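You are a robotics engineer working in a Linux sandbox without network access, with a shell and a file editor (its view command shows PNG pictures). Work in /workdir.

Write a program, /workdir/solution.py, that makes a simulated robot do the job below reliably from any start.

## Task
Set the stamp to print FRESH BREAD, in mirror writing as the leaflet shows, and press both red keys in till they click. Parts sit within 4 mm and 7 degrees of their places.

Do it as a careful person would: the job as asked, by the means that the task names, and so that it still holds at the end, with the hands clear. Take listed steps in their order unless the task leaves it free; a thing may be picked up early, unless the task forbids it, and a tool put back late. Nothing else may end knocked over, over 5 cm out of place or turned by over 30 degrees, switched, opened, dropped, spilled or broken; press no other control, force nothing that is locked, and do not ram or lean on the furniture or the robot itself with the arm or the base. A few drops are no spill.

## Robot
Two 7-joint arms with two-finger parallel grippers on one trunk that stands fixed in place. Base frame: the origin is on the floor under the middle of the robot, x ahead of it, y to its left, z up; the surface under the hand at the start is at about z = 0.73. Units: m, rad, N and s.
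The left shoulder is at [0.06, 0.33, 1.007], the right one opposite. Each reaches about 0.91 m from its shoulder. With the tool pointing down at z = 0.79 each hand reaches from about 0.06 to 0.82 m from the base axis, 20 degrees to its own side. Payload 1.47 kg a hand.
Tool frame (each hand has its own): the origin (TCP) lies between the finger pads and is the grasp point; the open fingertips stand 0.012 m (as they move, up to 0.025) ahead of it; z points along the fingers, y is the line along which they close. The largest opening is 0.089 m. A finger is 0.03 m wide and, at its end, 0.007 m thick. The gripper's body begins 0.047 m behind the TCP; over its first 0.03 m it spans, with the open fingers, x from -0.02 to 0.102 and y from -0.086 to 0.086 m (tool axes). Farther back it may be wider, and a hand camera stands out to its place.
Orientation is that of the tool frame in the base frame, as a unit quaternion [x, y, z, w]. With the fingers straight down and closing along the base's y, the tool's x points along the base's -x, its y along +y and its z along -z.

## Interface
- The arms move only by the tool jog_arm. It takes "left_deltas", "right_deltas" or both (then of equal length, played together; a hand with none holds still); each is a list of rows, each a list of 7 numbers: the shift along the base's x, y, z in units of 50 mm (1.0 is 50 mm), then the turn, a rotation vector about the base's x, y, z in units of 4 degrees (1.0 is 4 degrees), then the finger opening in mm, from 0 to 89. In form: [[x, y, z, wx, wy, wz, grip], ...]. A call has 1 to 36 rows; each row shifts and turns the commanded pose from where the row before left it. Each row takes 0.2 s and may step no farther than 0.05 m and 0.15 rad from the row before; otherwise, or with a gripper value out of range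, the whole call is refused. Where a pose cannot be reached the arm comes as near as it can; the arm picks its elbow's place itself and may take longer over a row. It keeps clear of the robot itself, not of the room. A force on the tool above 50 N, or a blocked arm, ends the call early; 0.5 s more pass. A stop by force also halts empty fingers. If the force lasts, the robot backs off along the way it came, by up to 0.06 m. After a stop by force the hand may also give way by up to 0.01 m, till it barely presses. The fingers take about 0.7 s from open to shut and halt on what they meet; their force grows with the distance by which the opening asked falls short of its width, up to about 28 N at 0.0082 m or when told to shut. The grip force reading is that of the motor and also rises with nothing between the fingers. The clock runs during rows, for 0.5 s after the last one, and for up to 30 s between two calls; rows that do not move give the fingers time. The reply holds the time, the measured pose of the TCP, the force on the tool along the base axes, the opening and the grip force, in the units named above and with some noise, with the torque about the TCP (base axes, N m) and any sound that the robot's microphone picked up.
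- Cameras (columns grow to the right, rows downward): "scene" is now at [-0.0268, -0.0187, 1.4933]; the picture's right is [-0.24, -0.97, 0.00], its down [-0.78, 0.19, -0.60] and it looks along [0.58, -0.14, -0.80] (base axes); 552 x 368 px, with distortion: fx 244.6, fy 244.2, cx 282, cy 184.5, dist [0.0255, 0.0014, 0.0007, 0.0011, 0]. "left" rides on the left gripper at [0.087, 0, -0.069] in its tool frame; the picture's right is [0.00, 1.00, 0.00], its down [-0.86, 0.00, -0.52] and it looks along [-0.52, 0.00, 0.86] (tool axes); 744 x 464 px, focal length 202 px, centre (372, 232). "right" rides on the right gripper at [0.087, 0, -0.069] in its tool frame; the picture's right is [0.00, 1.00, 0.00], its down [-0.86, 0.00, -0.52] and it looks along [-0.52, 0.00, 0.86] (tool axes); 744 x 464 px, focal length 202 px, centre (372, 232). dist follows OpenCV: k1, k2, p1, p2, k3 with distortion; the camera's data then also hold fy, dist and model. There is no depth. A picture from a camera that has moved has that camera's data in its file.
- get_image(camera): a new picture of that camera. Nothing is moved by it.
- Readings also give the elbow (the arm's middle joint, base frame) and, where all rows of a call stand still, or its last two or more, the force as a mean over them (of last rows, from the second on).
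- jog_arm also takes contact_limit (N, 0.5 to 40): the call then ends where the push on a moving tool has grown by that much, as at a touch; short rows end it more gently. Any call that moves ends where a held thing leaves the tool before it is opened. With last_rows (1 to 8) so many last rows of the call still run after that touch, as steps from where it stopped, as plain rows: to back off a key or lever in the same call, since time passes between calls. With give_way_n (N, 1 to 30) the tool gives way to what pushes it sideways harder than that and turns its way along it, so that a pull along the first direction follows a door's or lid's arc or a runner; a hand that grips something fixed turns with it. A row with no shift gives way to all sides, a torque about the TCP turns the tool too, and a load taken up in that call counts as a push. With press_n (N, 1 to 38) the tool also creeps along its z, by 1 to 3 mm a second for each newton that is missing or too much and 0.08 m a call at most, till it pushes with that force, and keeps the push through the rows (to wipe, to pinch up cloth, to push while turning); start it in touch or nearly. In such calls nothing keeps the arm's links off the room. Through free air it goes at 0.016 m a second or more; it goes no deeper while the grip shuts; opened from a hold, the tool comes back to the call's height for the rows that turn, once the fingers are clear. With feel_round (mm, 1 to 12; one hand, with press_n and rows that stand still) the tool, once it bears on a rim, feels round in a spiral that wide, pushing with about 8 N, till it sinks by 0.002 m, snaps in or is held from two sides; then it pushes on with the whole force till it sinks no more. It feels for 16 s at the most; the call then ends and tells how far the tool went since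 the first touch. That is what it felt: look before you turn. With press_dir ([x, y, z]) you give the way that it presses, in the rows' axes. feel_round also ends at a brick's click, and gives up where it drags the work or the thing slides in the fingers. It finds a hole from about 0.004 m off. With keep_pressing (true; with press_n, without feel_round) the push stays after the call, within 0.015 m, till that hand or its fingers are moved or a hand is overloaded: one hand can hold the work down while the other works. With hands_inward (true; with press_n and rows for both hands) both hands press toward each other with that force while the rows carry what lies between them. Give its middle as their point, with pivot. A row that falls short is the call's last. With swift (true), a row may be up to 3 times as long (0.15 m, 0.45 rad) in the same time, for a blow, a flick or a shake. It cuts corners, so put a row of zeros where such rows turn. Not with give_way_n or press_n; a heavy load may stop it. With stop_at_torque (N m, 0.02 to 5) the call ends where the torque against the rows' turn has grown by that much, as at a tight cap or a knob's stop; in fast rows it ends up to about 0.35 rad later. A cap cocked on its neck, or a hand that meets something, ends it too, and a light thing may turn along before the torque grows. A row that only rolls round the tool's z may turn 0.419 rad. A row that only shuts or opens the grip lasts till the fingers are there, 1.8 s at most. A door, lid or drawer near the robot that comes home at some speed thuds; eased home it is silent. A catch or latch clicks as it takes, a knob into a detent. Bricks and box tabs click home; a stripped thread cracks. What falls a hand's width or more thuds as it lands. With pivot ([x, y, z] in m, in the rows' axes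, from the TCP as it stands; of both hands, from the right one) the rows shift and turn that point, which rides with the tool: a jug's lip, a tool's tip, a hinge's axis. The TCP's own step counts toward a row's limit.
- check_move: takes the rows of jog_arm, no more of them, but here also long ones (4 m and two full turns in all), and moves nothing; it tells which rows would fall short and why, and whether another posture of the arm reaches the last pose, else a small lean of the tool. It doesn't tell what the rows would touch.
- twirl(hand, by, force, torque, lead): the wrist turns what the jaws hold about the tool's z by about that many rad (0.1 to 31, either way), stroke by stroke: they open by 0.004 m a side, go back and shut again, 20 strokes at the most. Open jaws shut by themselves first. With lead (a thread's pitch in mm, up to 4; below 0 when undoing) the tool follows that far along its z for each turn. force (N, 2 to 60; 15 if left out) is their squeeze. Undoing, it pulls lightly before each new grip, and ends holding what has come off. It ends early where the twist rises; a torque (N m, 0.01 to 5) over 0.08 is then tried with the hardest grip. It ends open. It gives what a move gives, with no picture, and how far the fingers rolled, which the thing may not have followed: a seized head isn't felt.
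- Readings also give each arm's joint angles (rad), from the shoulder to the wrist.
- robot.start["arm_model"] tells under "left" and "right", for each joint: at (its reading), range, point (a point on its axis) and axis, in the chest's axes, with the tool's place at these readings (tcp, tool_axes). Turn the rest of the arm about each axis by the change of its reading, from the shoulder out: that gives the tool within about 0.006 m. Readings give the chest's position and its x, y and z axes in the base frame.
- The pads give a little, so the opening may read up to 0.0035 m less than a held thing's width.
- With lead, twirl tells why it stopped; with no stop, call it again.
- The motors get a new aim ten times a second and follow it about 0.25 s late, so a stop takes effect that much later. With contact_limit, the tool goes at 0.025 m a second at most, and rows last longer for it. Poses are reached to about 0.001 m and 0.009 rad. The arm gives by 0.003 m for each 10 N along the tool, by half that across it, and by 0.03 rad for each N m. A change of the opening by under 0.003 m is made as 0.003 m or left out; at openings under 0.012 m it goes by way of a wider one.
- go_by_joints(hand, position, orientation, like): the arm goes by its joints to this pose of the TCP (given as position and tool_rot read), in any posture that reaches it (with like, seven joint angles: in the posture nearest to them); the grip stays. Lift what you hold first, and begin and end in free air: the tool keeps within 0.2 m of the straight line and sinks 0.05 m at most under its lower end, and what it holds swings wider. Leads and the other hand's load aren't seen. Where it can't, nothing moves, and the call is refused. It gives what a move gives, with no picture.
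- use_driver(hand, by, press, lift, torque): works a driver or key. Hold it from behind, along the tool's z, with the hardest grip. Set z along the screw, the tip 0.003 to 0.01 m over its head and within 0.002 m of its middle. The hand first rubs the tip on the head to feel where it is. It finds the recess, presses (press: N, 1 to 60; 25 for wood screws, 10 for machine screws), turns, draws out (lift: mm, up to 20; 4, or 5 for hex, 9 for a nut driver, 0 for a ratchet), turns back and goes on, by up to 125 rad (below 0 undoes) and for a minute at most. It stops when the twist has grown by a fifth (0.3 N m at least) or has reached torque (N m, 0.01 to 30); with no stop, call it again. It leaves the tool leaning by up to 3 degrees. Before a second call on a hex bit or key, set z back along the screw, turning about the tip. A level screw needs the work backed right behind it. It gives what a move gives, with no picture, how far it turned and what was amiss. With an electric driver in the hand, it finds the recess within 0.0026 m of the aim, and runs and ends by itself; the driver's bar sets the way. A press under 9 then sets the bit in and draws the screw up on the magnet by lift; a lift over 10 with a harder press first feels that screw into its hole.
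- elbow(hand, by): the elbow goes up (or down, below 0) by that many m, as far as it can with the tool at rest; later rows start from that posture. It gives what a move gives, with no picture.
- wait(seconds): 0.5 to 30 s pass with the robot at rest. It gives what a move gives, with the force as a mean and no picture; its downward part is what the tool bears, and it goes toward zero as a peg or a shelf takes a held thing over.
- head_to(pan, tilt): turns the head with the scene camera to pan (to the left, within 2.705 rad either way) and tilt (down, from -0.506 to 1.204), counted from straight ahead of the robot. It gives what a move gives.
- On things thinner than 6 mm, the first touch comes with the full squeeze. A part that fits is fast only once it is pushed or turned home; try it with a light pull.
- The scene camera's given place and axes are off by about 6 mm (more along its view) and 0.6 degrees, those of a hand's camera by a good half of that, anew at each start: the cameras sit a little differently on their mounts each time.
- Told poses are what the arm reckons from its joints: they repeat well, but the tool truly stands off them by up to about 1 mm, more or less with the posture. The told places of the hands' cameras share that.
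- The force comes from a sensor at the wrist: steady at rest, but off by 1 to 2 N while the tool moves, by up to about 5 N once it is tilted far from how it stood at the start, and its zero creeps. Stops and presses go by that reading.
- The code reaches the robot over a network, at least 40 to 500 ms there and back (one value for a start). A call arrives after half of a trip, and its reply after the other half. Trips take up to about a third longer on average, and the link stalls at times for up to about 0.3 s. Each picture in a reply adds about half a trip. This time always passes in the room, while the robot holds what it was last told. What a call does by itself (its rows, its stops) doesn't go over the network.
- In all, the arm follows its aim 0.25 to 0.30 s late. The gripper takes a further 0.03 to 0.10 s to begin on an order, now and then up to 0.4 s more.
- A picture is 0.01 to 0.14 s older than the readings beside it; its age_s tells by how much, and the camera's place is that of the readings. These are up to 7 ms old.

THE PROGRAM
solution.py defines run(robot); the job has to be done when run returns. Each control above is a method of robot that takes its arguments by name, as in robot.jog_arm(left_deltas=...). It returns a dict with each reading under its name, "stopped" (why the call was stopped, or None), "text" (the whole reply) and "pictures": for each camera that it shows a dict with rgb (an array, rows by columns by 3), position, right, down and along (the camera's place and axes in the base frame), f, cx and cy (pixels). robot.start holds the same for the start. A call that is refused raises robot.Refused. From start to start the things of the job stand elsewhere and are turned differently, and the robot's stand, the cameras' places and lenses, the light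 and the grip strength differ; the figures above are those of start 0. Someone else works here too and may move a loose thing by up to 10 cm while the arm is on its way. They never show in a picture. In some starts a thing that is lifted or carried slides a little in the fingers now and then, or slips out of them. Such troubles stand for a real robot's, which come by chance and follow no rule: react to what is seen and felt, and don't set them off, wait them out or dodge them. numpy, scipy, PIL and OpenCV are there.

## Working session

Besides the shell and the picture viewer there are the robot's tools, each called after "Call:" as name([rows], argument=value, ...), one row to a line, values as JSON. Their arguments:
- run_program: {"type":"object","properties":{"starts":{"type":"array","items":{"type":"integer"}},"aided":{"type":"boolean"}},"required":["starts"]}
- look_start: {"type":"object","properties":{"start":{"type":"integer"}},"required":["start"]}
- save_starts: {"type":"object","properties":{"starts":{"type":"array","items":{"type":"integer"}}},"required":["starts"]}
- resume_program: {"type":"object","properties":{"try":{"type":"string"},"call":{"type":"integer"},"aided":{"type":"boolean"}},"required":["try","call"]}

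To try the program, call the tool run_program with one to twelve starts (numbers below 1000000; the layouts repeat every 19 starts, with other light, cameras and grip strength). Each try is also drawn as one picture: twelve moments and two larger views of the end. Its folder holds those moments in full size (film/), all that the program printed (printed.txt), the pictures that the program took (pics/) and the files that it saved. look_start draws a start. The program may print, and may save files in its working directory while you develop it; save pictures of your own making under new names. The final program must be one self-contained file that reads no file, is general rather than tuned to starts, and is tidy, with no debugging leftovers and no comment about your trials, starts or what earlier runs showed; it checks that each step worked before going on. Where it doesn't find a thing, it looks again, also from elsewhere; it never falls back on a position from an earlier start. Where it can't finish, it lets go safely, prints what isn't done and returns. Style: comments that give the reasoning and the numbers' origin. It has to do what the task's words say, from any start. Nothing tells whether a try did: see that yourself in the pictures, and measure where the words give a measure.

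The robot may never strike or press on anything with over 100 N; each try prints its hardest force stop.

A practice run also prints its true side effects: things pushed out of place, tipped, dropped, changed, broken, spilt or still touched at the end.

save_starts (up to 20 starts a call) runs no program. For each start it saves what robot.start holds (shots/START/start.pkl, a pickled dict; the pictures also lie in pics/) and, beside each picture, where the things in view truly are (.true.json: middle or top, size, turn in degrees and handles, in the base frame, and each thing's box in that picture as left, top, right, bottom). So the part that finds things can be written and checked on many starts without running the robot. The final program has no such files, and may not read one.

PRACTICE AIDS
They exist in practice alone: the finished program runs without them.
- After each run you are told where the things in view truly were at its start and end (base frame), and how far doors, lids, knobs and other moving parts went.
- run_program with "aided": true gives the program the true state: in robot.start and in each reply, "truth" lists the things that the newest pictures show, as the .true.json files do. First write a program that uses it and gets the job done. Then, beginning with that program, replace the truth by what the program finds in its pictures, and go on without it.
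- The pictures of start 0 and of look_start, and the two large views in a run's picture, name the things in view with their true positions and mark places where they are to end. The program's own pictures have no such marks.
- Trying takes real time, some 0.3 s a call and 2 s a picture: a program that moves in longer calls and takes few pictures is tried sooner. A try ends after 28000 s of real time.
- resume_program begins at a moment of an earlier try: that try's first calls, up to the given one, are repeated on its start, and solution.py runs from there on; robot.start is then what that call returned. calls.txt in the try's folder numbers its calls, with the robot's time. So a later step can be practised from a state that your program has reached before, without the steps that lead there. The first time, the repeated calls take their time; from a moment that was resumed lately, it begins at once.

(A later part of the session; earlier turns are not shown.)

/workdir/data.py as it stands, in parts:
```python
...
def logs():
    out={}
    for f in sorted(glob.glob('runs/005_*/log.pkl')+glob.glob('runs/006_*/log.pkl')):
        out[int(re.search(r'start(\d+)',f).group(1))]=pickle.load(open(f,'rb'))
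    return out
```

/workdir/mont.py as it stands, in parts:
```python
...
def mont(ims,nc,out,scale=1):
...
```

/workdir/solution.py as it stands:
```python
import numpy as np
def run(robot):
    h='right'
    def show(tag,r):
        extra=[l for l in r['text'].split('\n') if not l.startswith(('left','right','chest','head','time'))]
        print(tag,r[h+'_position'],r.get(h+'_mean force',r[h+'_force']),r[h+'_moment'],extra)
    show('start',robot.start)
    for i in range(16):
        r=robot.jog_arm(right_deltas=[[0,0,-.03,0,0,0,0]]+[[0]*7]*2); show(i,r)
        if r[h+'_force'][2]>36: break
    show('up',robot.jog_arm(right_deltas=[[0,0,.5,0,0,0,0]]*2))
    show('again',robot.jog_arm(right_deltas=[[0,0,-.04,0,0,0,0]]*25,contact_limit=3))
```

View /workdir/v/a.png

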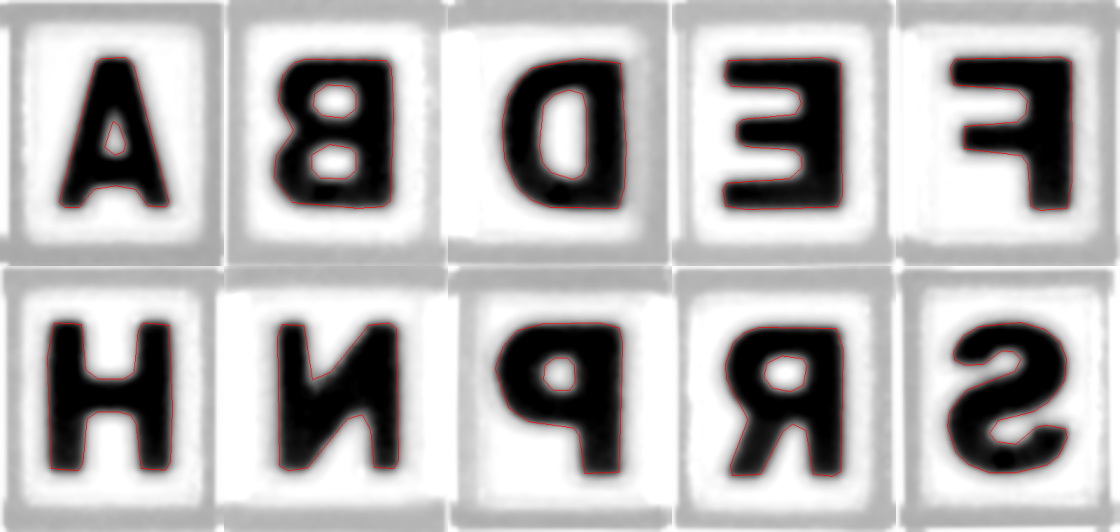

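```bash
mkdir -p /workdir/src; cd /workdir; cat > src/a_base.py <<'E'
"""Set the word stamp to print FRESH BREAD and lock both rows with the red keys.

The hand cameras find the stamp, the letter blocks and the keys.  Each part is then carried to its
slot in the leaflet's order.  A part that no hand can take straight to its slot (too far, boxed in,
or lying on its side like the keys) is first set down, or stood up, on a free spot of the table.

Lengths are in metres, angles in degrees (joint angles in radians); a pose is a 4 x 4 matrix.
"""
import itertools

import cv2
import numpy as np
from scipy import ndimage
from scipy.spatial.transform import Rotation

MM = 1e-3
HANDS = ('left', 'right')
TABLE = 0.730                   # height of the table top, as the task gives it

# ---------------------------------------------------------------------------------------------
# The kit, measured in close pictures
# ---------------------------------------------------------------------------------------------
# The stamp's frame lies on the table under its middle, with x toward the red wall.
STAMP_HALF = np.array([83, 56, 19]) * MM
FLOOR, RAIL = 26 * MM, 38 * MM  # heights of the channels' floor and of the rails and walls
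ROW_END = 68.9 * MM             # the channels run from -ROW_END to the red wall at +ROW_END
ROW_HALF_WIDTH = 15.5 * MM
RED_WALL_BACK = 78.7 * MM
FRAME_HALF_WIDTH = 52 * MM
# The leaflet's view from above has the red wall on the right and FRESH in the upper row.  Each
# word starts at the key and runs leftward, and the letters stand upright toward +y.
ROWS = (('FRESH', 26 * MM), ('BREAD', -26 * MM))
SPARE_LETTERS = 'NP'

# A part's frame lies in its middle, with the axes that it has once it sits in the stamp.
BLOCK_HALF = np.array([12, 15, 13.5]) * MM
KEY_HALF = np.array([8, 14.5, 12]) * MM
KEY_PROFILE = ((8, 12), (8, -3), (4.5, -12))        # half thickness and height, mm: a tapered nose
RELIEF = 2 * MM                                     # the letters stand this far out of the block
# Outlines of the mirrored letters from above, as x,y in tenths of a millimetre; holes follow '/'.
LETTERS = {
    'A': '-27,110 27,110 87,-110 40,-110 28,-80 -28,-80 -40,-110 -87,-110 / 0,33 16,-32 -16,-32',
    'B': '90,110 -45,110 -70,101 -83,82 -85,52 -76,25 -58,6 -82,-14 -90,-50 -85,-84 -68,-103 '
         '-44,-110 90,-110 / 28,67 -16,67 -26,46 -16,23 28,23 / '
         '28,-21 -18,-21 -29,-43 -18,-64 28,-64',
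    'D': '92,110 0,110 -40,104 -70,83 -88,45 -92,0 -88,-45 -70,-83 -40,-104 0,-110 92,-110 / '
         '26,62 0,62 -20,48 -27,0 -20,-48 0,-62 26,-62',
    'E': '90,110 -88,110 -88,64 20,64 20,24 -73,24 -73,-21 20,-21 20,-64 -90,-64 -90,-110 90,-110',
    'F': '91,110 -91,110 -91,63 18,63 18,16 -75,16 -75,-29 20,-29 20,-110 91,-110',
    'H': '92,110 35,110 35,29 -35,29 -35,110 -92,110 -92,-110 -35,-110 -35,-25 35,-25 35,-110 '
         '92,-110',
    'N': '92,110 40,110 -40,15 -40,110 -92,110 -92,-110 -40,-110 40,-15 40,-110 92,-110',
    'P': '94,110 -35,110 -66,100 -86,76 -94,40 -86,0 -68,-26 -42,-37 26,-38 26,-110 94,-110 / '
         '21,60 -3,60 -19,36 -3,10 21,10',
    'R': '88,110 -35,110 -65,101 -82,80 -87,45 -78,6 -55,-22 -88,-110 -30,-110 8,-35 30,-35 '
         '30,-110 88,-110 / 26,62 -10,62 -24,41 -10,19 26,19',
    'S': '0,112 -45,104 -72,85 -84,48 -36,43 -20,62 5,65 20,54 12,40 -55,18 -82,-10 -90,-45 '
         '-78,-84 -50,-105 0,-112 50,-104 78,-82 91,-40 38,-36 18,-61 -12,-63 -26,-50 -14,-33 '
         '50,-14 78,10 88,52 78,84 50,104',
}


# ---------------------------------------------------------------------------------------------
# Geometry
# ---------------------------------------------------------------------------------------------
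def rot(axis, angle):
    """Rotation matrices about 'x', 'y' or 'z' for angles in radians."""
    angle = np.asarray(angle, float)
    i, j = {'x': (1, 2), 'y': (2, 0), 'z': (0, 1)}[axis]
    matrix = np.zeros(angle.shape + (3, 3))
    matrix[..., 3 - i - j, 3 - i - j] = 1
    matrix[..., i, i] = matrix[..., j, j] = np.cos(angle)
    matrix[..., j, i] = np.sin(angle)
    matrix[..., i, j] = -np.sin(angle)
    return matrix


def make_pose(position=(0, 0, 0), axes=np.eye(3)):
    pose = np.eye(4)
    pose[:3, :3], pose[:3, 3] = axes, position
    return pose


def turned(axis, degrees):
    return make_pose(axes=rot(axis, np.radians(degrees)))


def raised(pose, height):
    return make_pose((0, 0, height)) @ pose


def inverse(pose):
    return make_pose(-pose[:3, 3] @ pose[:3, :3], pose[:3, :3].T)


def apply(pose, points):
    return np.asarray(points) @ pose[:3, :3].T + pose[:3, 3]


def nudged(pose, step, axes=np.eye(3)):
    """The pose shifted by step[:3] mm along the axes and turned in place by step[3:6] degrees."""
    turn = cv2.Rodrigues(axes @ np.radians(step[3:6]))[0]
    return make_pose(pose[:3, 3] + axes @ step[:3] * MM, turn @ pose[:3, :3])


def distance(a, b):
    return np.linalg.norm(a[:3, 3] - b[:3, 3])


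def angle_between(a, b):
    return np.degrees(np.arccos(np.clip((np.sum(a[:3, :3] * b[:3, :3]) - 1) / 2, -1, 1)))


def corners(low, high):
    return np.array(list(itertools.product(*zip(low, high))))


def skin(low, high, spacing):
    """Points all over the surface of a box."""
    ticks = [np.linspace(a, b, int(np.ceil((b - a) / spacing)) + 1) for a, b in zip(low, high)]
    points = np.array(list(itertools.product(*ticks)))
    return points[(np.isclose(points, low) | np.isclose(points, high)).any(1)]


def box_distance(points, pose, half):
    """How far points are outside a box; zero inside."""
    outside = np.maximum(np.abs((points - pose[:3, 3]) @ pose[:3, :3]) - half, 0)
    return np.linalg.norm(outside, axis=-1)


def best_step(misfit, spread, rounds=6):
    """The step with the least misfit(step), by Gauss-Newton with little weight on outliers.

    The misfits come in units of their noise; spread is the likely size of each number of the
    step, and 0 holds that number still.
    """
    spread = np.asarray(spread, float)
    free, step = np.flatnonzero(spread), np.zeros(len(spread))
    prior = spread[free] ** -2
    for _ in range(rounds):
        miss = misfit(step)
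        slope = np.stack([(misfit(step + 0.1 * unit) - miss) / 0.1
                          for unit in np.eye(len(step))[free]])
        weighted = slope / np.sqrt(1 + miss ** 2)
        step[free] -= np.linalg.solve(weighted @ slope.T + np.diag(prior),
                                      weighted @ miss + prior * step[free])
    return step


# The 24 ways to relabel the axes of a box.
BOX_TURNS = [make_pose(axes=np.round(axes)) for axes in Rotation.create_group('O').as_matrix()]


class Part:
    """A letter block (kind is its letter) or a key (kind is 'key')."""

    def __init__(self, kind, pose):
        self.kind, self.pose = kind, pose
        self.half = KEY_HALF if kind == 'key' else BLOCK_HALF
        self.seated = False
        if kind == 'key':
            self.corners = np.array([(sx * x * MM, sy * KEY_HALF[1], z * MM) for x, z in KEY_PROFILE
                                     for sx in (1, -1) for sy in (1, -1)])
        else:
            self.corners = corners(-self.half, self.half)

    def resting(self, spot, turn, yaw):
        """Its pose on the table at that spot, with the z of a BOX_TURNS frame up."""
        height = np.abs(turn[:3, 2]) @ self.half
        return make_pose((*spot[:2], TABLE + height)) @ turned('z', yaw) @ turn.T


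# ---------------------------------------------------------------------------------------------
# The hand's shape
# ---------------------------------------------------------------------------------------------
FINGER_HALF_WIDTH = 15 * MM


def fingertip(opening):
    """How far the fingertips stand ahead of the TCP; found by touching the table."""
    return np.interp(opening / MM, (0, 24, 30, 36, 45, 60, 89),
                     (25.1, 25.5, 25.5, 24.8, 24.0, 21.5, 12.6)) * MM


def finger_boxes(opening):
    """Pads, shanks, knuckles and linkage as boxes (low, high) in the tool frame."""
    gap, tip = opening / 2 / MM, fingertip(opening) / MM
    boxes = [((-25, -55 - 0.7 * gap, -77), (25, 55 + 0.7 * gap, -47))]
    for inner, outer, back, front in ((gap, gap + 7, tip - 18, tip),
                                      (gap, gap + 13, tip - 42, tip - 18),
                                      (gap - 8, gap + 33, -47, tip - 38)):
        boxes += [((-15, inner, back), (15, outer, front)),
                  ((-15, -outer, back), (15, -inner, front))]
    return np.array(boxes) * MM


# The gripper's housing with the wrist, and the camera on its bracket; a little oversize.
BODY_BOXES = np.array([((-42, -58, -260), (42, 58, -65)), ((25, -45, -125), (105, 45, -55))]) * MM
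E
cat > src/b_vision.py <<'E'


# ---------------------------------------------------------------------------------------------
# Pictures
# ---------------------------------------------------------------------------------------------
# A hand camera in the tool frame as the task gives it; the columns are right, down and along.
NOMINAL_MOUNT = make_pose((0.087, 0, -0.069), rot('y', np.radians(-31.14)) @ rot('z', np.pi / 2))
# Straight stretches of one open finger's outline (tool frame, mm), bright side on the left as
# the camera sees them.  The last three are the white housing's rim in front of the linkage.
FINGER_OUTLINE = np.array([
    (9.5, -44.0, 9.3, -9.6, -44.0, 9.2), (-13.1, -44.0, 7.8, -13.2, -44.0, -22.8),
    (15.6, -49.8, 9.6, 15.3, -45.7, 9.6), (16.8, -50.8, -4.0, 16.6, -50.8, 7.6),
    (9.1, -57.5, -24.2, 9.1, -57.4, -4.5), (9.0, -72.6, -44.3, 9.4, -63.5, -35.5),
    (7.2, -76.0, -53.5, 7.6, -76.4, -49.8), (25.2, -28.9, -47.8, 24.8, -33.2, -47.9),
    (24.9, -35.0, -48.2, 24.8, -38.4, -48.9), (24.8, -40.8, -49.6, 24.7, -43.2, -50.7),
]).reshape(-1, 2, 3) * MM


def sample(image, pixels):
    return ndimage.map_coordinates(image, (pixels[..., 1], pixels[..., 0]), order=1, mode='nearest')


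def blurred(image, sigma):
    return cv2.GaussianBlur(image, (0, 0), sigma)


class Camera:
    """A hand camera: its lens, where it truly sits on the hand, and its colour cast."""

    def __init__(self, pictures):
        """Calibrate from pictures of the table taken with the fingers wide open."""
        self.focal = pictures[0]['f']
        self.centre = np.array([pictures[0]['cx'], pictures[0]['cy']]) - 0.5
        stack = np.array([picture['rgb'] for picture in pictures], np.float32)
        # The grey table fills most of each picture, so the median gives the cast.
        table = np.median(stack[:, 100:350:3, ::3] / (stack[:, 100:350:3, ::3, 1:2] + 1), (0, 1, 2))
        self.balance = (table[1] / table).astype(np.float32)
        # The fingers are darker than all else: the brightest of the pictures leaves just them.
        self.mount, self.trusted = self.fit_mount(blurred(stack.mean(3).max(0), 0.7))

    def project(self, pose, points):
        local = (points - pose[:3, 3]) @ pose[:3, :3]
        return self.focal * local[..., :2] / np.maximum(local[..., 2:], 0.01) + self.centre

    def fit_mount(self, grey):
        """The mount is off by up to a centimetre, which the fingers' known outline reveals."""
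        points, ahead = along(np.concatenate([FINGER_OUTLINE, FINGER_OUTLINE[:, ::-1] * (1, -1, 1)]))

        def contrast(mount):
            pixels = self.project(mount, points)
            normals = left_normals(self.project(mount, ahead) - pixels)
            return np.sum(sample(grey, pixels + 3 * normals) - sample(grey, pixels - 3 * normals))

        shifts = itertools.product(range(-8, 9, 2), range(-8, 9, 2), range(-16, 17, 2))
        mount = max((NOMINAL_MOUNT @ make_pose(np.array(shift) * MM) for shift in shifts),
                    key=contrast)
        for reach in (6, 3, 2):
            pixels = self.project(mount, points)
            normals = left_normals(self.project(mount, ahead) - pixels)
            edges, found = find_edges(grey, pixels, normals, reach)

            def misfit(step):
                # The seventh number is how much sharpening or blur has moved all edges outward.
                off = np.sum((self.project(nudged(mount, step), points) - edges) * normals, 1)
                return (off[found] + step[6]) / 0.3

            step = best_step(misfit, (4, 4, 4, 0.3, 0.3, 0.3, 0.3))
            mount = nudged(mount, step)
        return mount, np.sum(np.abs(misfit(step)) < 1.5) > 0.6 * len(points)


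def along(segments, count=8):
    """Points along line segments, and for each another one slightly ahead."""
    start, run = segments[:, :1], segments[:, 1:] - segments[:, :1]
    share = np.linspace(0, 1, count)[:, None]
    return (start + run * share).reshape(-1, 3), (start + run * (share + 0.01)).reshape(-1, 3)


def left_normals(tangents):
    normals = np.stack([tangents[:, 1], -tangents[:, 0]], 1)
    return normals / (np.linalg.norm(normals, axis=1, keepdims=True) + 1e-12)


def find_edges(image, pixels, normals, reach):
    """Where the image rises fastest within reach along each normal, and whether that is an edge."""
    offsets = np.arange(-reach, reach + 0.01, 0.125)
    line = pixels[:, None] + offsets[:, None] * normals[:, None]
    rise = sample(image, line + normals[:, None]) - sample(image, line - normals[:, None])
    rise = ndimage.gaussian_filter1d(rise, 4, axis=1, mode='nearest')
    best = offsets[rise.argmax(1)]
    return pixels + best[:, None] * normals, (rise.max(1) > 5) & (np.abs(best) < reach)


class View:
    """One picture, with the camera's pose and the colour features that tell the things apart."""

    def __init__(self, camera, picture, tool, opening):
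        self.camera, self.tool, self.pose = camera, tool, tool @ camera.mount
        self.eye = self.pose[:3, 3]
        self.rgb = blurred(picture['rgb'].astype(np.float32) * camera.balance, 0.7)
        red, green, blue = cv2.split(self.rgb)
        total = red + green + blue + 15
        self.light = red                    # letters are darkest, and their blocks brightest, in red
        self.warmth = red - blue            # wood and red against the grey rails and table
        self.blueness = (blue - np.maximum(red, green)) / total
        self.redness = np.minimum(red - 2 * green + blue, red - blue) / total
        self.hand = self.covered([apply(tool, corners(*box)) for box in finger_boxes(opening)])

    def project(self, points):
        return self.camera.project(self.pose, points)

    def on_level(self, pixel, height):
        """The point at that height which a pixel shows; None above the horizon."""
        ray = self.pose[:3, :3] @ (*(pixel - self.camera.centre) / self.camera.focal, 1)
        return self.eye + ray * (height - self.eye[2]) / ray[2] if ray[2] < -0.1 else None

    def covered(self, bodies):
        """Mask of the picture's rim and of convex bodies given by their corners, with a margin."""
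        mask = np.ones(self.light.shape, np.uint8)
        mask[1:-1, 1:-1] = 0
        for body in bodies:
            if np.min((body - self.eye) @ self.pose[:3, 2]) > 0:
                hull = cv2.convexHull(np.round(self.project(body)).astype(np.int32))
                cv2.fillConvexPoly(mask, hull, 1)
        return cv2.dilate(mask, np.ones((5, 5)))

    def shows(self, points, mask=None):
        """Which points are in the picture and not behind the hand (or behind another mask)."""
        hidden = sample(self.hand if mask is None else mask, self.project(points))
        return (hidden == 0) & ((points - self.eye) @ self.pose[:3, 2] > 0.02)

    def scale(self, point):
        """Pixels to a millimetre at that point."""
        return self.camera.focal * MM / max((point - self.eye) @ self.pose[:3, 2], 0.02)

    def blobs(self, mask, height, least, most):
        """Middles, at that height, of the mask's patches that measure least to most mm squared."""
        _, _, stats, middles = cv2.connectedComponentsWithStats(mask.astype(np.uint8))
        for area, middle in zip(stats[1:, cv2.CC_STAT_AREA], middles[1:]):
            point = self.on_level(middle, height)
            if point is not None and least < area / self.scale(point) ** 2 < most:
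                yield point


ON_TABLE = (5, 5, 0, 0, 0, 10)      # spread for best_step of a thing that can only slide and turn


# ---------------------------------------------------------------------------------------------
# Finding letters
# ---------------------------------------------------------------------------------------------
def draw_letter(outline):
    """The letter's ink on a canvas of 40 x 40 mm, four pixels to the millimetre, y downward."""
    rings = [np.array([pair.split(',') for pair in ring.split()], int) + 400
             for ring in outline.split('/')]
    ink = cv2.fillPoly(np.zeros((800, 800), np.float32), [np.int32(ring) for ring in rings], 1)
    return cv2.resize(ink[200:600, 200:600], (160, 160), interpolation=cv2.INTER_AREA)


INK = {letter: draw_letter(outline) for letter, outline in LETTERS.items()}
# Points on a block's face, at half the height of the relief.
FACE = np.array([(x * MM, y * MM, BLOCK_HALF[2] - RELIEF / 2)
                 for x in np.linspace(-11, 11, 19) for y in np.linspace(-13.5, 13.5, 23)])


def standardised(values):
    values = values - values.mean(-1, keepdims=True)
    return values / (values.std(-1, keepdims=True) + 1e-6)


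def letter_look(letter, pose, view):
    """The brightness to expect at the FACE points: from aside, the relief widens the strokes."""
    sight = apply(inverse(pose), view.eye) - FACE.mean(0)
    shift = np.round(sight[1::-1] / max(sight[2], 0.01) * RELIEF / 2 * 4 / MM).clip(-12, 12)
    ink = np.maximum(*(np.roll(INK[letter], sign * shift.astype(int), (0, 1)) for sign in (1, -1)))
    blur = max(0.6, 1.2 / view.scale(pose[:3, 3]))
    return standardised(-sample(blurred(ink, 4 * blur), FACE[:, :2] * 4 / MM + 79.5))


def fit_letter(views, letter, pose, spread=ON_TABLE, axes=np.eye(3)):
    """Refine a block's pose on its letter.  Returns the likeness (1 at best) and the pose."""
    face = apply(pose, FACE)
    facing = [view for view in views if view.shows(face).mean() > 0.6
              and (view.eye - face[0]) @ pose[:3, 2] > 0.35 * np.linalg.norm(view.eye - face[0])]
    if not facing:
        return 0, pose
    looks = []
    for view in facing:
        shown = view.shows(face)
        looks.append((view, FACE[shown], standardised(letter_look(letter, pose, view)[shown])))

    def misfits(step):
        return [standardised(sample(view.light, view.project(apply(nudged(pose, step, axes), at))))
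                - look for view, at, look in looks]

    step = best_step(lambda step: np.concatenate(misfits(step)) / 0.5, spread, rounds=8)
    return np.median([1 - np.mean(miss ** 2) / 2 for miss in misfits(step)]), nudged(pose, step, axes)


def read_letter(views, view, middle):
    """Which upright letter has its ink centred at that point of a view: (likeness, Part)."""
    yaws = np.arange(0, 360, 10)
    spins = rot('z', np.radians(yaws))
    guesses = []
    for letter, ink in INK.items():
        row, column = ndimage.center_of_mass(ink)
        centre = np.array([(column - 79.5) / 4 * MM, (row - 79.5) / 4 * MM, FACE[0, 2]])
        seen = sample(view.light, view.project(middle + (FACE - centre) @ spins.transpose(0, 2, 1)))
        look = standardised(-sample(blurred(ink, 5), FACE[:, :2] * 4 / MM + 79.5))
        likeness = standardised(seen) @ look / len(look)
        for i in np.flatnonzero((likeness >= np.roll(likeness, 1)) & (likeness > np.roll(likeness, -1))):
            guesses.append((likeness[i], letter, make_pose(middle - spins[i] @ centre, spins[i])))
    fits = [(*fit_letter(views, letter, pose), letter)
            for rough, letter, pose in sorted(guesses, key=lambda guess: -guess[0])[:5] if rough > 0.4]
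    likeness, pose, letter = max(fits, key=lambda fit: fit[0], default=(0, None, ''))
    return likeness, Part(letter, pose)
E
cat > build.py <<'E'
import glob,sys
open('solution.py' if len(sys.argv)<2 else sys.argv[1],'w').write(''.join(open(f).read() for f in sorted(glob.glob('src/?_*.py'))))
E
cat > tv.py <<'E'
"""offline helpers: views from the logs"""
import subprocess,sys,pickle,time; subprocess.run([sys.executable,'build.py','dev.py'])
from dev import *; from data import logs; from mont import *
np.set_printoptions(precision=2,suppress=True,linewidth=170)
def tool(l): return make_pose(l[2][l[0]+'_position'],Rotation.from_quat(l[2][l[0]+'_tool_rot']).as_matrix())
def load():
    for s,(L,T) in sorted(logs().items()):
        cams={h:Camera([l[1] for l in L if l[0]==h and l[3]=='survey']) for h in HANDS}
        yield s,cams,[(View(cams[l[0]],l[1],tool(l),l[2][l[0]+'_opening']),l[3],l[0]) for l in L],T
def yaw(p): return np.degrees(np.arctan2(p[1,0],p[0,0]))
def wrap(a): return (a+180)%360-180
E
cat > t1.py <<'E'
from tv import *
E,xs=pickle.load(open('fing3.pkl','rb'))
t0=time.time()
for s,cams,V,T in load():
    for h in HANDS:
        d=inverse(NOMINAL_MOUNT)@cams[h].mount
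        print(s,h,cams[h].trusted,d[:3,3]*1e3,np.degrees(Rotation.from_matrix(d[:3,:3]).as_rotvec()),(xs[s,h][:3]*1e3,np.degrees(xs[s,h][3:6])) if (s,h) in xs else '')
    sv=[v for v,t,h in V if t=='survey']; found=[]; bad=[]
    t=time.time()
    for v in sv:
        for m in v.blobs(v.blueness>.06,.756,80,600):
            if any(np.linalg.norm(m[:2]-p.pose[:2,3])<.015 for _,p in found): continue
            sc,p=read_letter(sv,v,m)
            if sc>.7: found.append((sc,p))
            else: bad.append(round(sc,2))
    out=[]
    for sc,p in found:
        tt=min((t for t in T if 'letter' in t['name']),key=lambda t:np.linalg.norm(p.pose[:2,3]-t['centre'][:2]))
        out.append('%s%s %.2f %.1f %.0f'%(p.kind,tt['name'][7],sc,np.linalg.norm(p.pose[:2,3]-tt['centre'][:2])*1e3,wrap(yaw(p.pose)-tt['yaw'])))
    print('  ',len(found),' | '.join(out),sorted(bad)[-3:],round(time.time()-t,1))
print(time.time()-t0)
E
python3 t1.py
```

```text
0 left True [-2.55 -3.37  4.2 ] [ 0.02 -0.02  0.1 ] (array([-2.33, -3.8 ,  4.11]), array([-0.01,  0.02,  0.01]))
0 right True [-2.54  1.26 -7.01] [ 0.05  0.2  -0.27] (array([-2.42,  0.36, -6.24]), array([-0.  ,  0.17, -0.25]))
   12 Ff 0.91 0.8 1 | Bb 0.85 0.4 0 | Ee 0.85 0.4 0 | Pp 0.93 1.0 1 | Rr 0.89 0.7 0 | Rr 0.90 1.3 0 | Hh 0.96 0.4 -179 | Ss 0.95 0.5 -0 | Ee 0.94 0.5 -1 | Dd 0.96 0.4 0 | Aa 0.97 0.6 0 | Nn 0.95 0.1 0 [np.float32(0.45), np.float32(0.59), np.float32(0.65)] 2.0
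1 left True [-3.47  0.82 -8.85] [-0.22  0.21  0.14] (array([-3.72,  0.35, -9.83]), array([-0.23,  0.22,  0.14]))
1 right True [ 1.8   3.29 -4.31] [-0.05  0.37  0.06] 
   12 Rr 0.90 0.9 -0 | Bb 0.85 0.3 1 | Ee 0.91 0.5 0 | Pp 0.95 1.4 1 | Nn 0.89 0.4 179 | Rr 0.89 1.4 0 | Ee 0.94 0.8 1 | Aa 0.88 0.8 -0 | Ff 0.96 1.1 1 | Ss 0.87 0.7 -0 | Dd 0.96 0.5 0 | Hh 0.98 0.5 0 [np.float32(0.42), np.float32(0.43), np.float32(0.47)] 1.2
2 left True [-0.04  0.49  0.51] [ 0.09 -0.34  0.04] 
2 right True [ 1.12  0.73 -0.34] [-0.06 -0.06 -0.27] (array([1.44, 0.02, 0.37]), array([-0.05, -0.11, -0.26]))
   12 Ff 0.92 0.2 -1 | Rr 0.92 0.7 -0 | Ee 0.96 0.6 -0 | Ss 0.94 0.9 -1 | Hh 0.95 0.4 1 | Pp 0.96 0.6 0 | Dd 0.96 0.8 0 | Bb 0.95 0.3 -0 | Rr 0.85 1.1 -0 | Aa 0.95 1.4 -0 | Nn 0.92 0.7 0 | Ee 0.98 0.5 0 [np.float32(0.53), np.float32(0.64), np.float32(0.65)] 1.6
4 left True [-1.56 -0.17 10.59] [-0.09 -0.07 -0.02] (array([-1.49, -0.31, 10.38]), array([-0.08, -0.07, -0.07]))
4 right True [-1.94 -3.75 -1.51] [ 0.01  0.48 -0.16] (array([-1.75, -4.51, -0.89]), array([-0.02,  0.43, -0.16]))
   14 Ss 0.95 0.5 1 | Aa 0.91 0.8 1 | Rr 0.95 0.4 0 | Ff 0.96 1.3 0 | Dd 0.86 0.6 1 | Pp 0.96 0.7 0 | Nn 0.90 0.5 -1 | Ee 0.94 0.7 -0 | Rr 0.96 0.6 -0 | Be 0.82 1.1 -180 | Hh 0.96 0.3 1 | Bb 0.92 0.2 0 | Ae 0.86 214.7 -39 | Hh 0.78 221.5 -43 [np.float32(0.59), np.float32(0.67), np.float32(0.69)] 1.6
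5 left True [ 1.68 -0.43 -0.21] [ 0.34  0.12 -0.18] (array([ 1.6 , -0.61, -0.23]), array([ 0.36,  0.12, -0.18]))
5 right True [ 3.78 -2.02 -6.16] [ 0.14  0.06 -0.19] (array([ 3.87, -2.62, -5.67]), array([ 0.09,  0.06, -0.16]))
   14 Rr 0.93 0.7 0 | Hh 0.81 0.2 -2 | Ee 0.88 0.4 -0 | Ee 0.74 0.5 -2 | Ss 0.93 1.2 -1 | Ff 0.95 0.6 1 | Pp 0.93 0.8 0 | Dd 0.95 0.6 0 | Aa 0.88 1.2 0 | Rr 0.82 0.8 1 | Bb 0.82 0.2 1 | Nn 0.90 0.4 0 | Ar 0.85 213.9 129 | Fr 0.90 190.2 -92 [np.float32(0.53), np.float32(0.54), np.float32(0.55)] 1.5
6 left True [-1.19  3.86 -1.58] [ 0.29  0.14 -0.19] (array([-1.09,  3.41, -1.48]), array([ 0.21,  0.12, -0.17]))
6 right True [-2.02  0.47  0.02] [-0.08 -0.29 -0.64] (array([-1.93, -0.12,  0.51]), array([-0.02, -0.27, -0.64]))
   18 Rr 0.91 1.0 1 | Ee 0.89 1.2 1 | Pp 0.93 1.1 1 | Ss 0.97 1.7 0 | Aa 0.95 1.4 -0 | Bb 0.95 1.8 -0 | Ff 0.97 1.2 -0 | Dd 0.88 2.0 -0 | Ee 0.93 0.3 1 | Nn 0.90 0.7 0 | Hh 0.93 1.5 179 | Rr 0.94 0.6 0 | Aa 0.81 152.7 10 | Da 0.85 82.5 -95 | Aa 0.87 87.4 -96 | Ea 0.81 98.6 -95 | Ra 0.81 112.8 -97 | Ba 0.76 128.3 -96 [np.float32(0.52), np.float32(0.52), np.float32(0.61)] 1.2
8 left True [ 3.15 -1.64 -4.26] [0.2  0.27 0.28] (array([ 3.22, -1.56, -4.64]), array([0.28, 0.28, 0.3 ]))
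8 right True [0.17 0.59 0.81] [-0.51  0.41 -0.25] (array([ 0.37, -0.25,  1.61]), array([-0.53,  0.35, -0.2 ]))
   14 Rr 0.84 2.1 1 | Rb 0.79 2.1 -4 | Rr 0.73 1.2 0 | Ff 0.88 0.4 0 | Ee 0.81 2.0 2 | Pp 0.91 1.0 0 | Fa 0.82 182.7 124 | Pa 0.88 180.9 13 | Aa 0.86 2.6 -0 | Ss 0.89 0.9 0 | Hh 0.76 2.2 178 | Dd 0.95 0.2 0 | Nn 0.95 0.1 180 | Ee 0.96 0.9 1 [np.float32(0.56), np.float32(0.57), np.float32(0.62)] 2.1
13 left True [ 1.94  1.66 -0.84] [-0.25 -0.05  0.11] (array([ 1.76,  1.14, -1.07]), array([-0.31, -0.09,  0.15]))
13 right True [-2.57  2.19 -2.5 ] [ 0.06  0.21 -0.35] (array([-2.6 ,  1.58, -1.87]), array([-0.01,  0.19, -0.3 ]))
   13 Be 0.81 1.1 179 | Hh 0.87 0.3 0 | Pp 0.96 0.4 -0 | Ff 0.90 0.8 -0 | Ss 0.96 0.7 -0 | Ee 0.93 1.1 0 | Rr 0.93 0.8 0 | Rr 0.94 0.8 0 | Bb 0.95 1.1 0 | Aa 0.94 2.2 -0 | Nn 0.95 1.0 -0 | Dd 0.95 1.2 -1 | Ae 0.79 181.3 142 [np.float32(0.59), np.float32(0.61), np.float32(0.69)] 1.2
15 left True [-0.04  0.59  0.67] [ 0.04 -0.25 -0.18] 
15 right True [-2.38 -0.98  2.35] [0.06 0.28 0.03] (array([-2.36, -1.49,  2.99]), array([0.04, 0.25, 0.11]))
   12 Rr 0.91 0.7 -0 | Rr 0.94 0.5 1 | Ss 0.94 0.8 -0 | Pp 0.95 0.4 0 | Ff 0.96 0.5 0 | Aa 0.92 1.2 0 | Ee 0.95 0.3 -0 | Bb 0.94 1.0 1 | Dd 0.94 0.9 0 | Nn 0.93 0.6 -0 | Hh 0.94 1.1 -0 | Ee 0.96 0.7 -0 [np.float32(0.56), np.float32(0.64), np.float32(0.67)] 2.0
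17 left True [ 0.78 -0.95 -4.61] [0.32 0.17 0.17] (array([ 0.69, -1.57, -4.76]), array([0.19, 0.22, 0.15]))
17 right True [ 0.36  0.47 -0.2 ] [-0.25  0.1  -0.03] (array([ 0.45, -0.25,  0.51]), array([-0.21,  0.1 , -0.05]))
   12 Aa 0.97 0.8 -1 | Ff 0.97 0.9 0 | Hh 0.87 1.2 0 | Bb 0.82 0.4 -1 | Ee 0.94 1.0 0 | Dd 0.86 1.2 -0 | Pp 0.95 1.0 1 | Nn 0.92 1.0 -1 | Rr 0.89 1.3 -0 | Ss 0.94 0.5 -1 | Rr 0.94 1.2 0 | Ee 0.97 0.6 1 [np.float32(0.61), np.float32(0.64), np.float32(0.64)] 1.8
21.218272924423218
```

```bash
cd /workdir; cat > t2.py <<'E'
from tv import *
import dev
S=[]
for s,cams,V,T in load():
    for t in T:
        if 'letter' not in t['name'] or t['name'][7] not in 'ebrpfsh': continue
        if (s,t['name'][7]) in ((2,'r'),(4,'a'),(17,'e')): continue
        P=make_pose((*t['centre'][:2],.7435))@turned('z',t['yaw'])
        for v,tag,h in V:
            if tag=='survey' or tag is t or tag==t:
                d=v.eye-P[:3,3]; ang=np.degrees(np.arccos(d[2]/np.linalg.norm(d)))
                if ang<58 and v.shows(apply(P,FACE)).all(): S.append((v,t['name'][7].upper(),P,ang,tag=='survey'))
S=S[::2]; print(len(S))
rivals={'E':[('B',180),('B',0),('F',0),('S',0)],'B':[('R',0),('E',180),('E',0),('S',0)],'R':[('B',0),('P',0),('A',0)],'P':[('F',0),('R',0)],'F':[('P',0),('E',0)],'S':[('S',180)],'H':[('H',180)]}
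base={id(v):(v.light.copy(),v.warmth.copy(),v.rgb) for v,*_ in S}
def trial(name,relief=2,feat=0,**kw):
    dev.RELIEF=relief*MM; dev.FACE[:,2]=BLOCK_HALF[2]-relief*MM/2
    for v,*_ in S:
        l,w,rgb=base[id(v)]; v.light=l-feat*rgb[...,2]
    R=[]
    for v,k,P,ang,sv in S:
        a,Q=fit_letter([v],k,P); b=max(fit_letter([v],r,Q@turned('z',y))[0] for r,y in rivals[k])
        R.append((a,np.log((1-b)/(1-a)),ang,sv,'SH'.find(k)))
    R=np.array(R); m=R[:,4]<0
    f=lambda q:'%.3f min %.2f m %.2f p5 %.2f bad %d/%d'%(R[q,0].mean(),R[q,0].min(),R[q,1].mean(),np.percentile(R[q,1],5),(R[q,1]<0).sum(),q.sum())
    print(name,'| steep',f(m&(R[:,2]<40)&(R[:,3]==1)),'| flat',f(m&(R[:,2]>=40)&(R[:,3]==1)),'| near',f(m&(R[:,3]==0)),'| S',(R[R[:,4]==0,1]<0).sum(),'H',(R[R[:,4]==1,1]<0).sum(),'/',(R[:,4]==1).sum())
for r in (1,2,3): 
    for f in (0,.5,.8): trial('relief %g feat %g'%(r,f),r,f)
E
time python3 t2.py
```

```text
125
relief 1 feat 0 | steep 0.966 min 0.94 m 1.41 p5 1.01 bad 0/32 | flat 0.942 min 0.86 m 1.12 p5 0.56 bad 0/35 | near 0.952 min 0.90 m 1.18 p5 0.77 bad 0/31 | S 0 H 3 / 15
relief 1 feat 0.5 | steep 0.971 min 0.95 m 1.56 p5 1.10 bad 0/32 | flat 0.949 min 0.90 m 1.22 p5 0.66 bad 0/35 | near 0.965 min 0.94 m 1.43 p5 1.01 bad 0/31 | S 0 H 4 / 15
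relief 1 feat 0.8 | steep 0.971 min 0.95 m 1.58 p5 1.10 bad 0/32 | flat 0.947 min 0.90 m 1.21 p5 0.73 bad 0/35 | near 0.972 min 0.95 m 1.61 p5 1.24 bad 0/31 | S 0 H 4 / 15
relief 2 feat 0 | steep 0.965 min 0.94 m 1.36 p5 0.91 bad 0/32 | flat 0.945 min 0.90 m 1.12 p5 0.61 bad 0/35 | near 0.955 min 0.90 m 1.22 p5 0.78 bad 0/31 | S 0 H 3 / 15
relief 2 feat 0.5 | steep 0.969 min 0.95 m 1.49 p5 0.92 bad 0/32 | flat 0.948 min 0.90 m 1.18 p5 0.68 bad 0/35 | near 0.966 min 0.94 m 1.45 p5 1.02 bad 0/31 | S 0 H 3 / 15
relief 2 feat 0.8 | steep 0.967 min 0.94 m 1.48 p5 0.87 bad 0/32 | flat 0.941 min 0.88 m 1.10 p5 0.57 bad 0/35 | near 0.972 min 0.95 m 1.59 p5 1.20 bad 0/31 | S 0 H 4 / 15
relief 3 feat 0 | steep 0.958 min 0.93 m 1.20 p5 0.75 bad 0/32 | flat 0.925 min 0.86 m 0.86 p5 0.40 bad 0/35 | near 0.954 min 0.91 m 1.17 p5 0.74 bad 0/31 | S 0 H 3 / 15
relief 3 feat 0.5 | steep 0.961 min 0.93 m 1.30 p5 0.75 bad 0/32 | flat 0.925 min 0.85 m 0.88 p5 0.37 bad 0/35 | near 0.962 min 0.93 m 1.33 p5 0.88 bad 0/31 | S 0 H 3 / 15
relief 3 feat 0.8 | steep 0.959 min 0.92 m 1.30 p5 0.70 bad 0/32 | flat 0.914 min 0.82 m 0.80 p5 0.22 bad 0/35 | near 0.965 min 0.94 m 1.41 p5 0.84 bad 0/31 | S 0 H 4 / 15
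real	0m23.802s
user	0m21.648s
sys	0m1.729s
```

```bash
cd /workdir; python3 - <<'E'
s=open('src/a_base.py').read()
s=s.replace("RELIEF = 2 * MM   ","RELIEF = 1.5 * MM ")
open('src/a_base.py','w').write(s)
s=open('src/b_vision.py').read()
s=s.replace("self.light = red                    # letters are darkest, and their blocks brightest, in red","self.light = red - 0.6 * blue       # blue letters against their blocks, even in shade")
s=s.replace("""    facing = [view for view in views if view.shows(face).mean() > 0.6
              and (view.eye - face[0]) @ pose[:3, 2] > 0.35 * np.linalg.norm(view.eye - face[0])]
    if not facing:
        return 0, pose
    looks = []
    for view in facing:
        shown = view.shows(face)
        looks.append((view, FACE[shown], standardised(letter_look(letter, pose, view)[shown])))
""","""    steepness = {view: view.steepness(face.mean(0), pose[:3, 2])
                 for view in views if view.shows(face).mean() > 0.6}
    # A glancing view counts only where there is no clearly better one.
    enough = max(0.25, 0.7 * max(steepness.values(), default=0))
    looks = []
    for view in (view for view in steepness if steepness[view] > enough):
        shown = view.shows(face)
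        looks.append((view, FACE[shown], standardised(letter_look(letter, pose, view)[shown])))
    if not looks:
        return 0, pose
""")
s=s.replace('''    def blobs(self''','''    def steepness(self, point, normal=(0, 0, 1)):
        """1 for a look straight at a surface, 0 for a look along it."""
        return (self.eye - point) @ normal / np.linalg.norm(self.eye - point)

    def blobs(self''')
s+='''

# ---------------------------------------------------------------------------------------------
# Finding the table and the stamp
# ---------------------------------------------------------------------------------------------
# The map covers all that the arms reach, in cells of 4 mm.
CELL = 4 * MM
MAP_ORIGIN = np.array([0.1, -0.9])
MAP = MAP_ORIGIN + CELL * np.moveaxis(np.mgrid[:270, :450], 0, -1)


def map_level(height):
    return np.dstack([MAP, np.full(MAP.shape[:2], height)])


def map_value(layer, points):
    cells = np.round((points[..., :2] - MAP_ORIGIN) / CELL).astype(int)
    return layer[cells[..., 0].clip(0, len(layer) - 1), cells[..., 1].clip(0, layer.shape[1] - 1)]


def bare_table(view):
    """The cells of the map in which this view shows bare table: wide, even and colourless."""
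    grey = np.log(blurred(view.rgb.mean(2), 1.0) + 10)
    slope = np.hypot(*np.gradient(grey))
    colour = blurred(view.rgb, 1.0)
    tinted = np.ptp(colour, axis=2) > 0.22 * (colour.mean(2) + 10)
    even = (slope < 0.018) & ~tinted & (view.hand == 0)
    # Opening shuts narrow leaks through a faint edge, such as the leaflet's foot.
    even = cv2.morphologyEx(even.astype(np.uint8), cv2.MORPH_OPEN, np.ones((5, 5)))
    _, labels, stats, _ = cv2.connectedComponentsWithStats(even, connectivity=4)
    areas = stats[:, cv2.CC_STAT_AREA] * (np.arange(len(stats)) > 0)
    table = cv2.dilate((areas > 0.2 * areas.max())[labels].astype(np.uint8), np.ones((5, 5)))
    cells = map_level(TABLE)
    return view.shows(cells) & (sample(table, view.project(cells)) > 0)


def find_stamp(views):
    """The stamp's rough pose: where two brown channels between grey rails end at a red wall."""
    cells = map_level(TABLE + RAIL)
    warm, red, count = np.zeros((3,) + MAP.shape[:2], np.float32)
    for view in views:
        pixels, shown = view.project(cells), view.shows(cells)
        warm += shown * np.clip(sample(view.warmth, pixels) / 20, 0, 1)
        red += shown * np.clip(sample(view.redness, pixels) / 0.2, 0, 1)
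        count += shown
    warm, red = warm / np.maximum(count, 1), red / np.maximum(count, 1)
    ticks = np.moveaxis(np.mgrid[-25:26, -25:26], 0, -1) * CELL
    best = (0, None)
    for yaw in range(0, 360, 4):
        x, y = np.moveaxis(ticks @ rot('z', np.radians(yaw))[:2, :2], -1, 0)
        framed = np.abs(y) < FRAME_HALF_WIDTH
        body = framed & (np.abs(x) < ROW_END)
        rows = body & (np.abs(np.abs(y) - ROWS[0][1]) < ROW_HALF_WIDTH)
        wall = framed & (x > ROW_END) & (x < RED_WALL_BACK)
        # Both must hold, so a place is as good as the weaker of the two contrasts.
        fit = np.minimum(*(cv2.filter2D(layer, -1, np.float32(on / on.sum() - off / off.sum()))
                           for layer, on, off in ((warm, rows, body & ~rows), (red, wall, body))))
        if fit.max() > best[0]:
            spot = MAP.reshape(-1, 2)[fit.argmax()]
            best = (fit.max(), make_pose((*spot, TABLE)) @ turned('z', yaw))
    return best[1] if best[0] > 0.25 else None


def stamp_edges():
    """Edges of the rails and walls, each with the warmer colour on its left as seen from above.

    With each comes the side on which it drops to the floor: 1 left, -1 right, 0 neither.
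    """
    edges = [((RED_WALL_BACK, -0.045), (RED_WALL_BACK, 0.045), -1),
             ((ROW_END, 0.008), (ROW_END, -0.008), 0)]
    for _, y in ROWS:
        low, high = y - ROW_HALF_WIDTH, y + ROW_HALF_WIDTH
        edges += [((-ROW_END, high - 0.003), (-ROW_END, low + 0.003), 1),
                  ((ROW_END, high - 0.003), (ROW_END, low + 0.003), -1)]
        for x in (-0.064, -0.02, 0.024):
            edges += [((x, low), (x + 0.04, low), 1), ((x + 0.04, high), (x, high), 1)]
    return (np.array([((*a, RAIL), (*b, RAIL)) for a, b, _ in edges]),
            np.array([drop for _, _, drop in edges]))


def fit_stamp(views, pose, bodies, reaches=(4, 2, 2)):
    """Refine the stamp's pose on the edges that the bodies don't hide.

    Returns the pose, or None if the pictures don't bear it out.
    """
    segments, drop = stamp_edges()
    points, ahead = along(segments)
    outward = np.cross((0, 0, 1), ahead - points) * np.repeat(drop, 8)[:, None]
    masks = [view.hand | view.covered(bodies) for view in views]
    for reach in reaches:
        sights = []
        for view, mask in zip(views, masks):
            # Where the camera sees a wall's side, the colour changes at its foot, not at its top.
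            side_seen = np.sum((apply(inverse(pose), view.eye) - points) * outward, 1) > 0
            lower = side_seen[:, None] * (0, 0, RAIL - FLOOR)
            marks = points - lower
            pixels = view.project(apply(pose, marks))
            normals = left_normals(view.project(apply(pose, ahead - lower)) - pixels)
            edges, found = find_edges(view.warmth, pixels, normals, reach)
            shown = view.shows(apply(pose, marks), mask)
            sights.append((view, marks[shown], edges[shown], normals[shown], found[shown]))

        def misfit(step):
            return np.concatenate([
                np.sum((view.project(apply(nudged(pose, step), marks)) - edges) * normals, 1)[found]
                for view, marks, edges, normals, found in sights]) / 0.4

        step = best_step(misfit, (1, 1, 0, 0, 0, 0.5), rounds=4)
        agreeing = np.sum(np.abs(misfit(step)) < 3)
        pose = nudged(pose, step)
    fit_stamp.info = (agreeing, sum(len(sight[1]) for sight in sights), np.median(np.abs(misfit(step*0)))*.4)
    return pose if agreeing >= max(12, 0.4 * sum(len(sight[1]) for sight in sights)) else None
'''
open('src/b_vision.py','w').write(s)
E
cat > t3.py <<'E'
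from tv import *
ims=[]
for s,cams,V,T in load():
    sv=[v for v,t,h in V if t=='survey']; st=[t for t in T if 'stamp' in t['name']][0]
    t=time.time(); B=[bare_table(v) for v in sv]; t1=time.time()
    P=find_stamp(sv); t2=time.time()
    err=lambda P:'None' if P is None else str(np.r_[(P[:2,3]-st['centre'][:2])*1e3@P[:2,:2],wrap(yaw(P)-st['yaw'])].round(1))
    Q=fit_stamp(sv,P,[],(6,3,2)); print(s,err(P),err(Q),fit_stamp.info,np.round([t1-t,t2-t1,time.time()-t2],2))
    print('   ',' '.join(err(fit_stamp([v],Q,[]))+'%d/%d'%fit_stamp.info[:2] for v,t,h in V if t=='cal'))
    im=np.dstack([np.any(B,0)*120+np.sum(B,0)*30]*3).astype('uint8')
    for t in T:
        c=((np.array(t['centre'][:2])-MAP_ORIGIN)/CELL).round().astype(int); cv2.circle(im,(int(c[1]),int(c[0])),2,(255,0,0),-1)
    ims.append(im[::-1,::-1])
mont(ims,4,'v/a.png')
E
python3 t3.py
```

```text
0 [-2.  -0.9 -1. ] [ 0.1  0.2 -0.3] (np.int64(238), 452, np.float64(0.521538330342864)) [0.35 1.38 0.03]
    [ 0.4  0.2 -0. ]79/144 [ 0.1  1.4 -0.2]80/144 [-0.2  0.5 -0.4]87/144 [ 0.6 -0.2 -0.2]78/144 [-1.   0.5 -0.7]78/144 [-1.   0.9 -0.2]68/144 [-0.9  0.4 -0.3]86/144 [-0.5  0.  -0. ]67/144
1 [-0.6 -1.3 -2. ] [-0.5 -0.8 -0.1] (np.int64(201), 308, np.float64(0.27601591274133314)) [0.24 1.27 0.02]
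    [ 0.2 -0.6 -0.3]77/144 [ 0.3  0.1 -0.3]79/144 [-0.2 -0.6 -0.4]81/144 [ 0.7 -1.  -0.3]77/144
2 [-0.3 -0.9 -0. ] [ 0.5 -0.6  0.5] (np.int64(278), 505, np.float64(0.3153117165849009)) [0.26 1.29 0.03]
    [ 0.1 -0.1  0.8]78/144 [0.3 0.3 0.7]71/144 [ 0.1 -0.9  0.6]80/144 [ 0.7 -0.9  0.6]73/144
4 [-2.3 -2.1  0. ] [-0.2 -0.8  0.4] (np.int64(310), 501, np.float64(0.38726697172161817)) [0.28 1.28 0.02]
    None55/144 [0.2 0.  0.3]83/144 [0.1 0.6 0.2]68/144 [ 0.2 -1.   0.3]71/144 [ 0.7 -0.2  0.7]77/144 [0.5 0.4 0.4]93/144 [ 0.2 -0.1  0.2]74/144 [ 1.  -0.9  0.5]71/144
5 [-1.4  0.1 -2. ] [-1.4 -0.2 -0. ] (np.int64(213), 403, np.float64(0.3742240081715237)) [0.27 1.24 0.02]
    [ 0.2 -0.6 -0.3]78/144 [-0.5  0.2 -0.1]92/144 [-0.5 -0.1  0. ]84/144 [ 0.  -0.7 -0. ]69/144 [ 0.  -1.1  0.2]62/144 [-0.1  1.5  0. ]77/144 None57/144 [-0.5 -0.6  0.1]63/143
6 [0.7 1.2 1. ] [1.4 0.3 0.3] (np.int64(209), 416, np.float64(0.37729252973020544)) [0.26 1.39 0.02]
    [-0.9  0.6  0.4]92/144 [0.2 1.1 0.5]78/143 [-0.6  0.9  0.3]81/144 [ 0.4 -0.4  0.5]76/144 [-0.2  0.3  0.4]84/144 [-0.1  0.6  0.3]100/144 [-0.4  0.1  0.3]80/144 [ 0.6 -0.5  0.4]77/144
8 [-3.6  0.   1. ] [-0.6  0.5  0.1] (np.int64(139), 264, np.float64(0.3854855121620653)) [0.3  1.35 0.03]
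    [-0.7 -1.2  0.3]81/144 [-0.7 -0.4  0.2]77/144 [-1.7 -0.8  0.2]81/144 [-1.1 -1.7  0.4]95/144 [-0.2 -0.3  0.4]83/144 [-0.6 -0.1  0.3]77/144 [-0.6 -0.1  0.2]80/144 [-0.5 -0.4  0.4]88/144
13 [ 3.  -0.1  2. ] [ 2.  -0.2 -0. ] (np.int64(183), 328, np.float64(0.4281862457503174)) [0.28 1.28 0.02]
    [-0.2  1.6  0.2]96/144 [-0.3  1.9  0.3]78/144 None54/144 [-0.5  0.9  0.3]78/144 [ 0.4 -0.6  0.2]92/144 [ 0.1 -0.2  0.1]77/144 [ 0.1  0.1 -0.2]78/144 [ 0.1 -0.1  0. ]77/144
15 [ 0.1  2.2 -1. ] [ 0.3  0.5 -0.1] (np.int64(270), 493, np.float64(0.4490931540423116)) [0.3  1.31 0.03]
    [-0.3 -0.1 -0.3]79/144 [-0.1  0.5 -0.3]72/144 [-0.1 -0.1 -0.1]80/144 [-0.2 -0.3 -0.2]76/144
17 [ 1.1 -2.  -1. ] [-0.5 -0.1  0.5] (np.int64(228), 418, np.float64(0.5550460716796878)) [0.3  1.32 0.03]
    [-0.2 -0.   0.1]80/144 [-0.3  0.1 -0. ]70/144 [-0.3 -0.  -0. ]90/144 [-0.5 -0.3  0.1]66/144 [-0.3  0.1  0.3]64/144 [-0.6  0.9  0.1]67/144 [-0.9  0.4  0.1]71/144 [-0.2 -0.4  0.2]64/144
```

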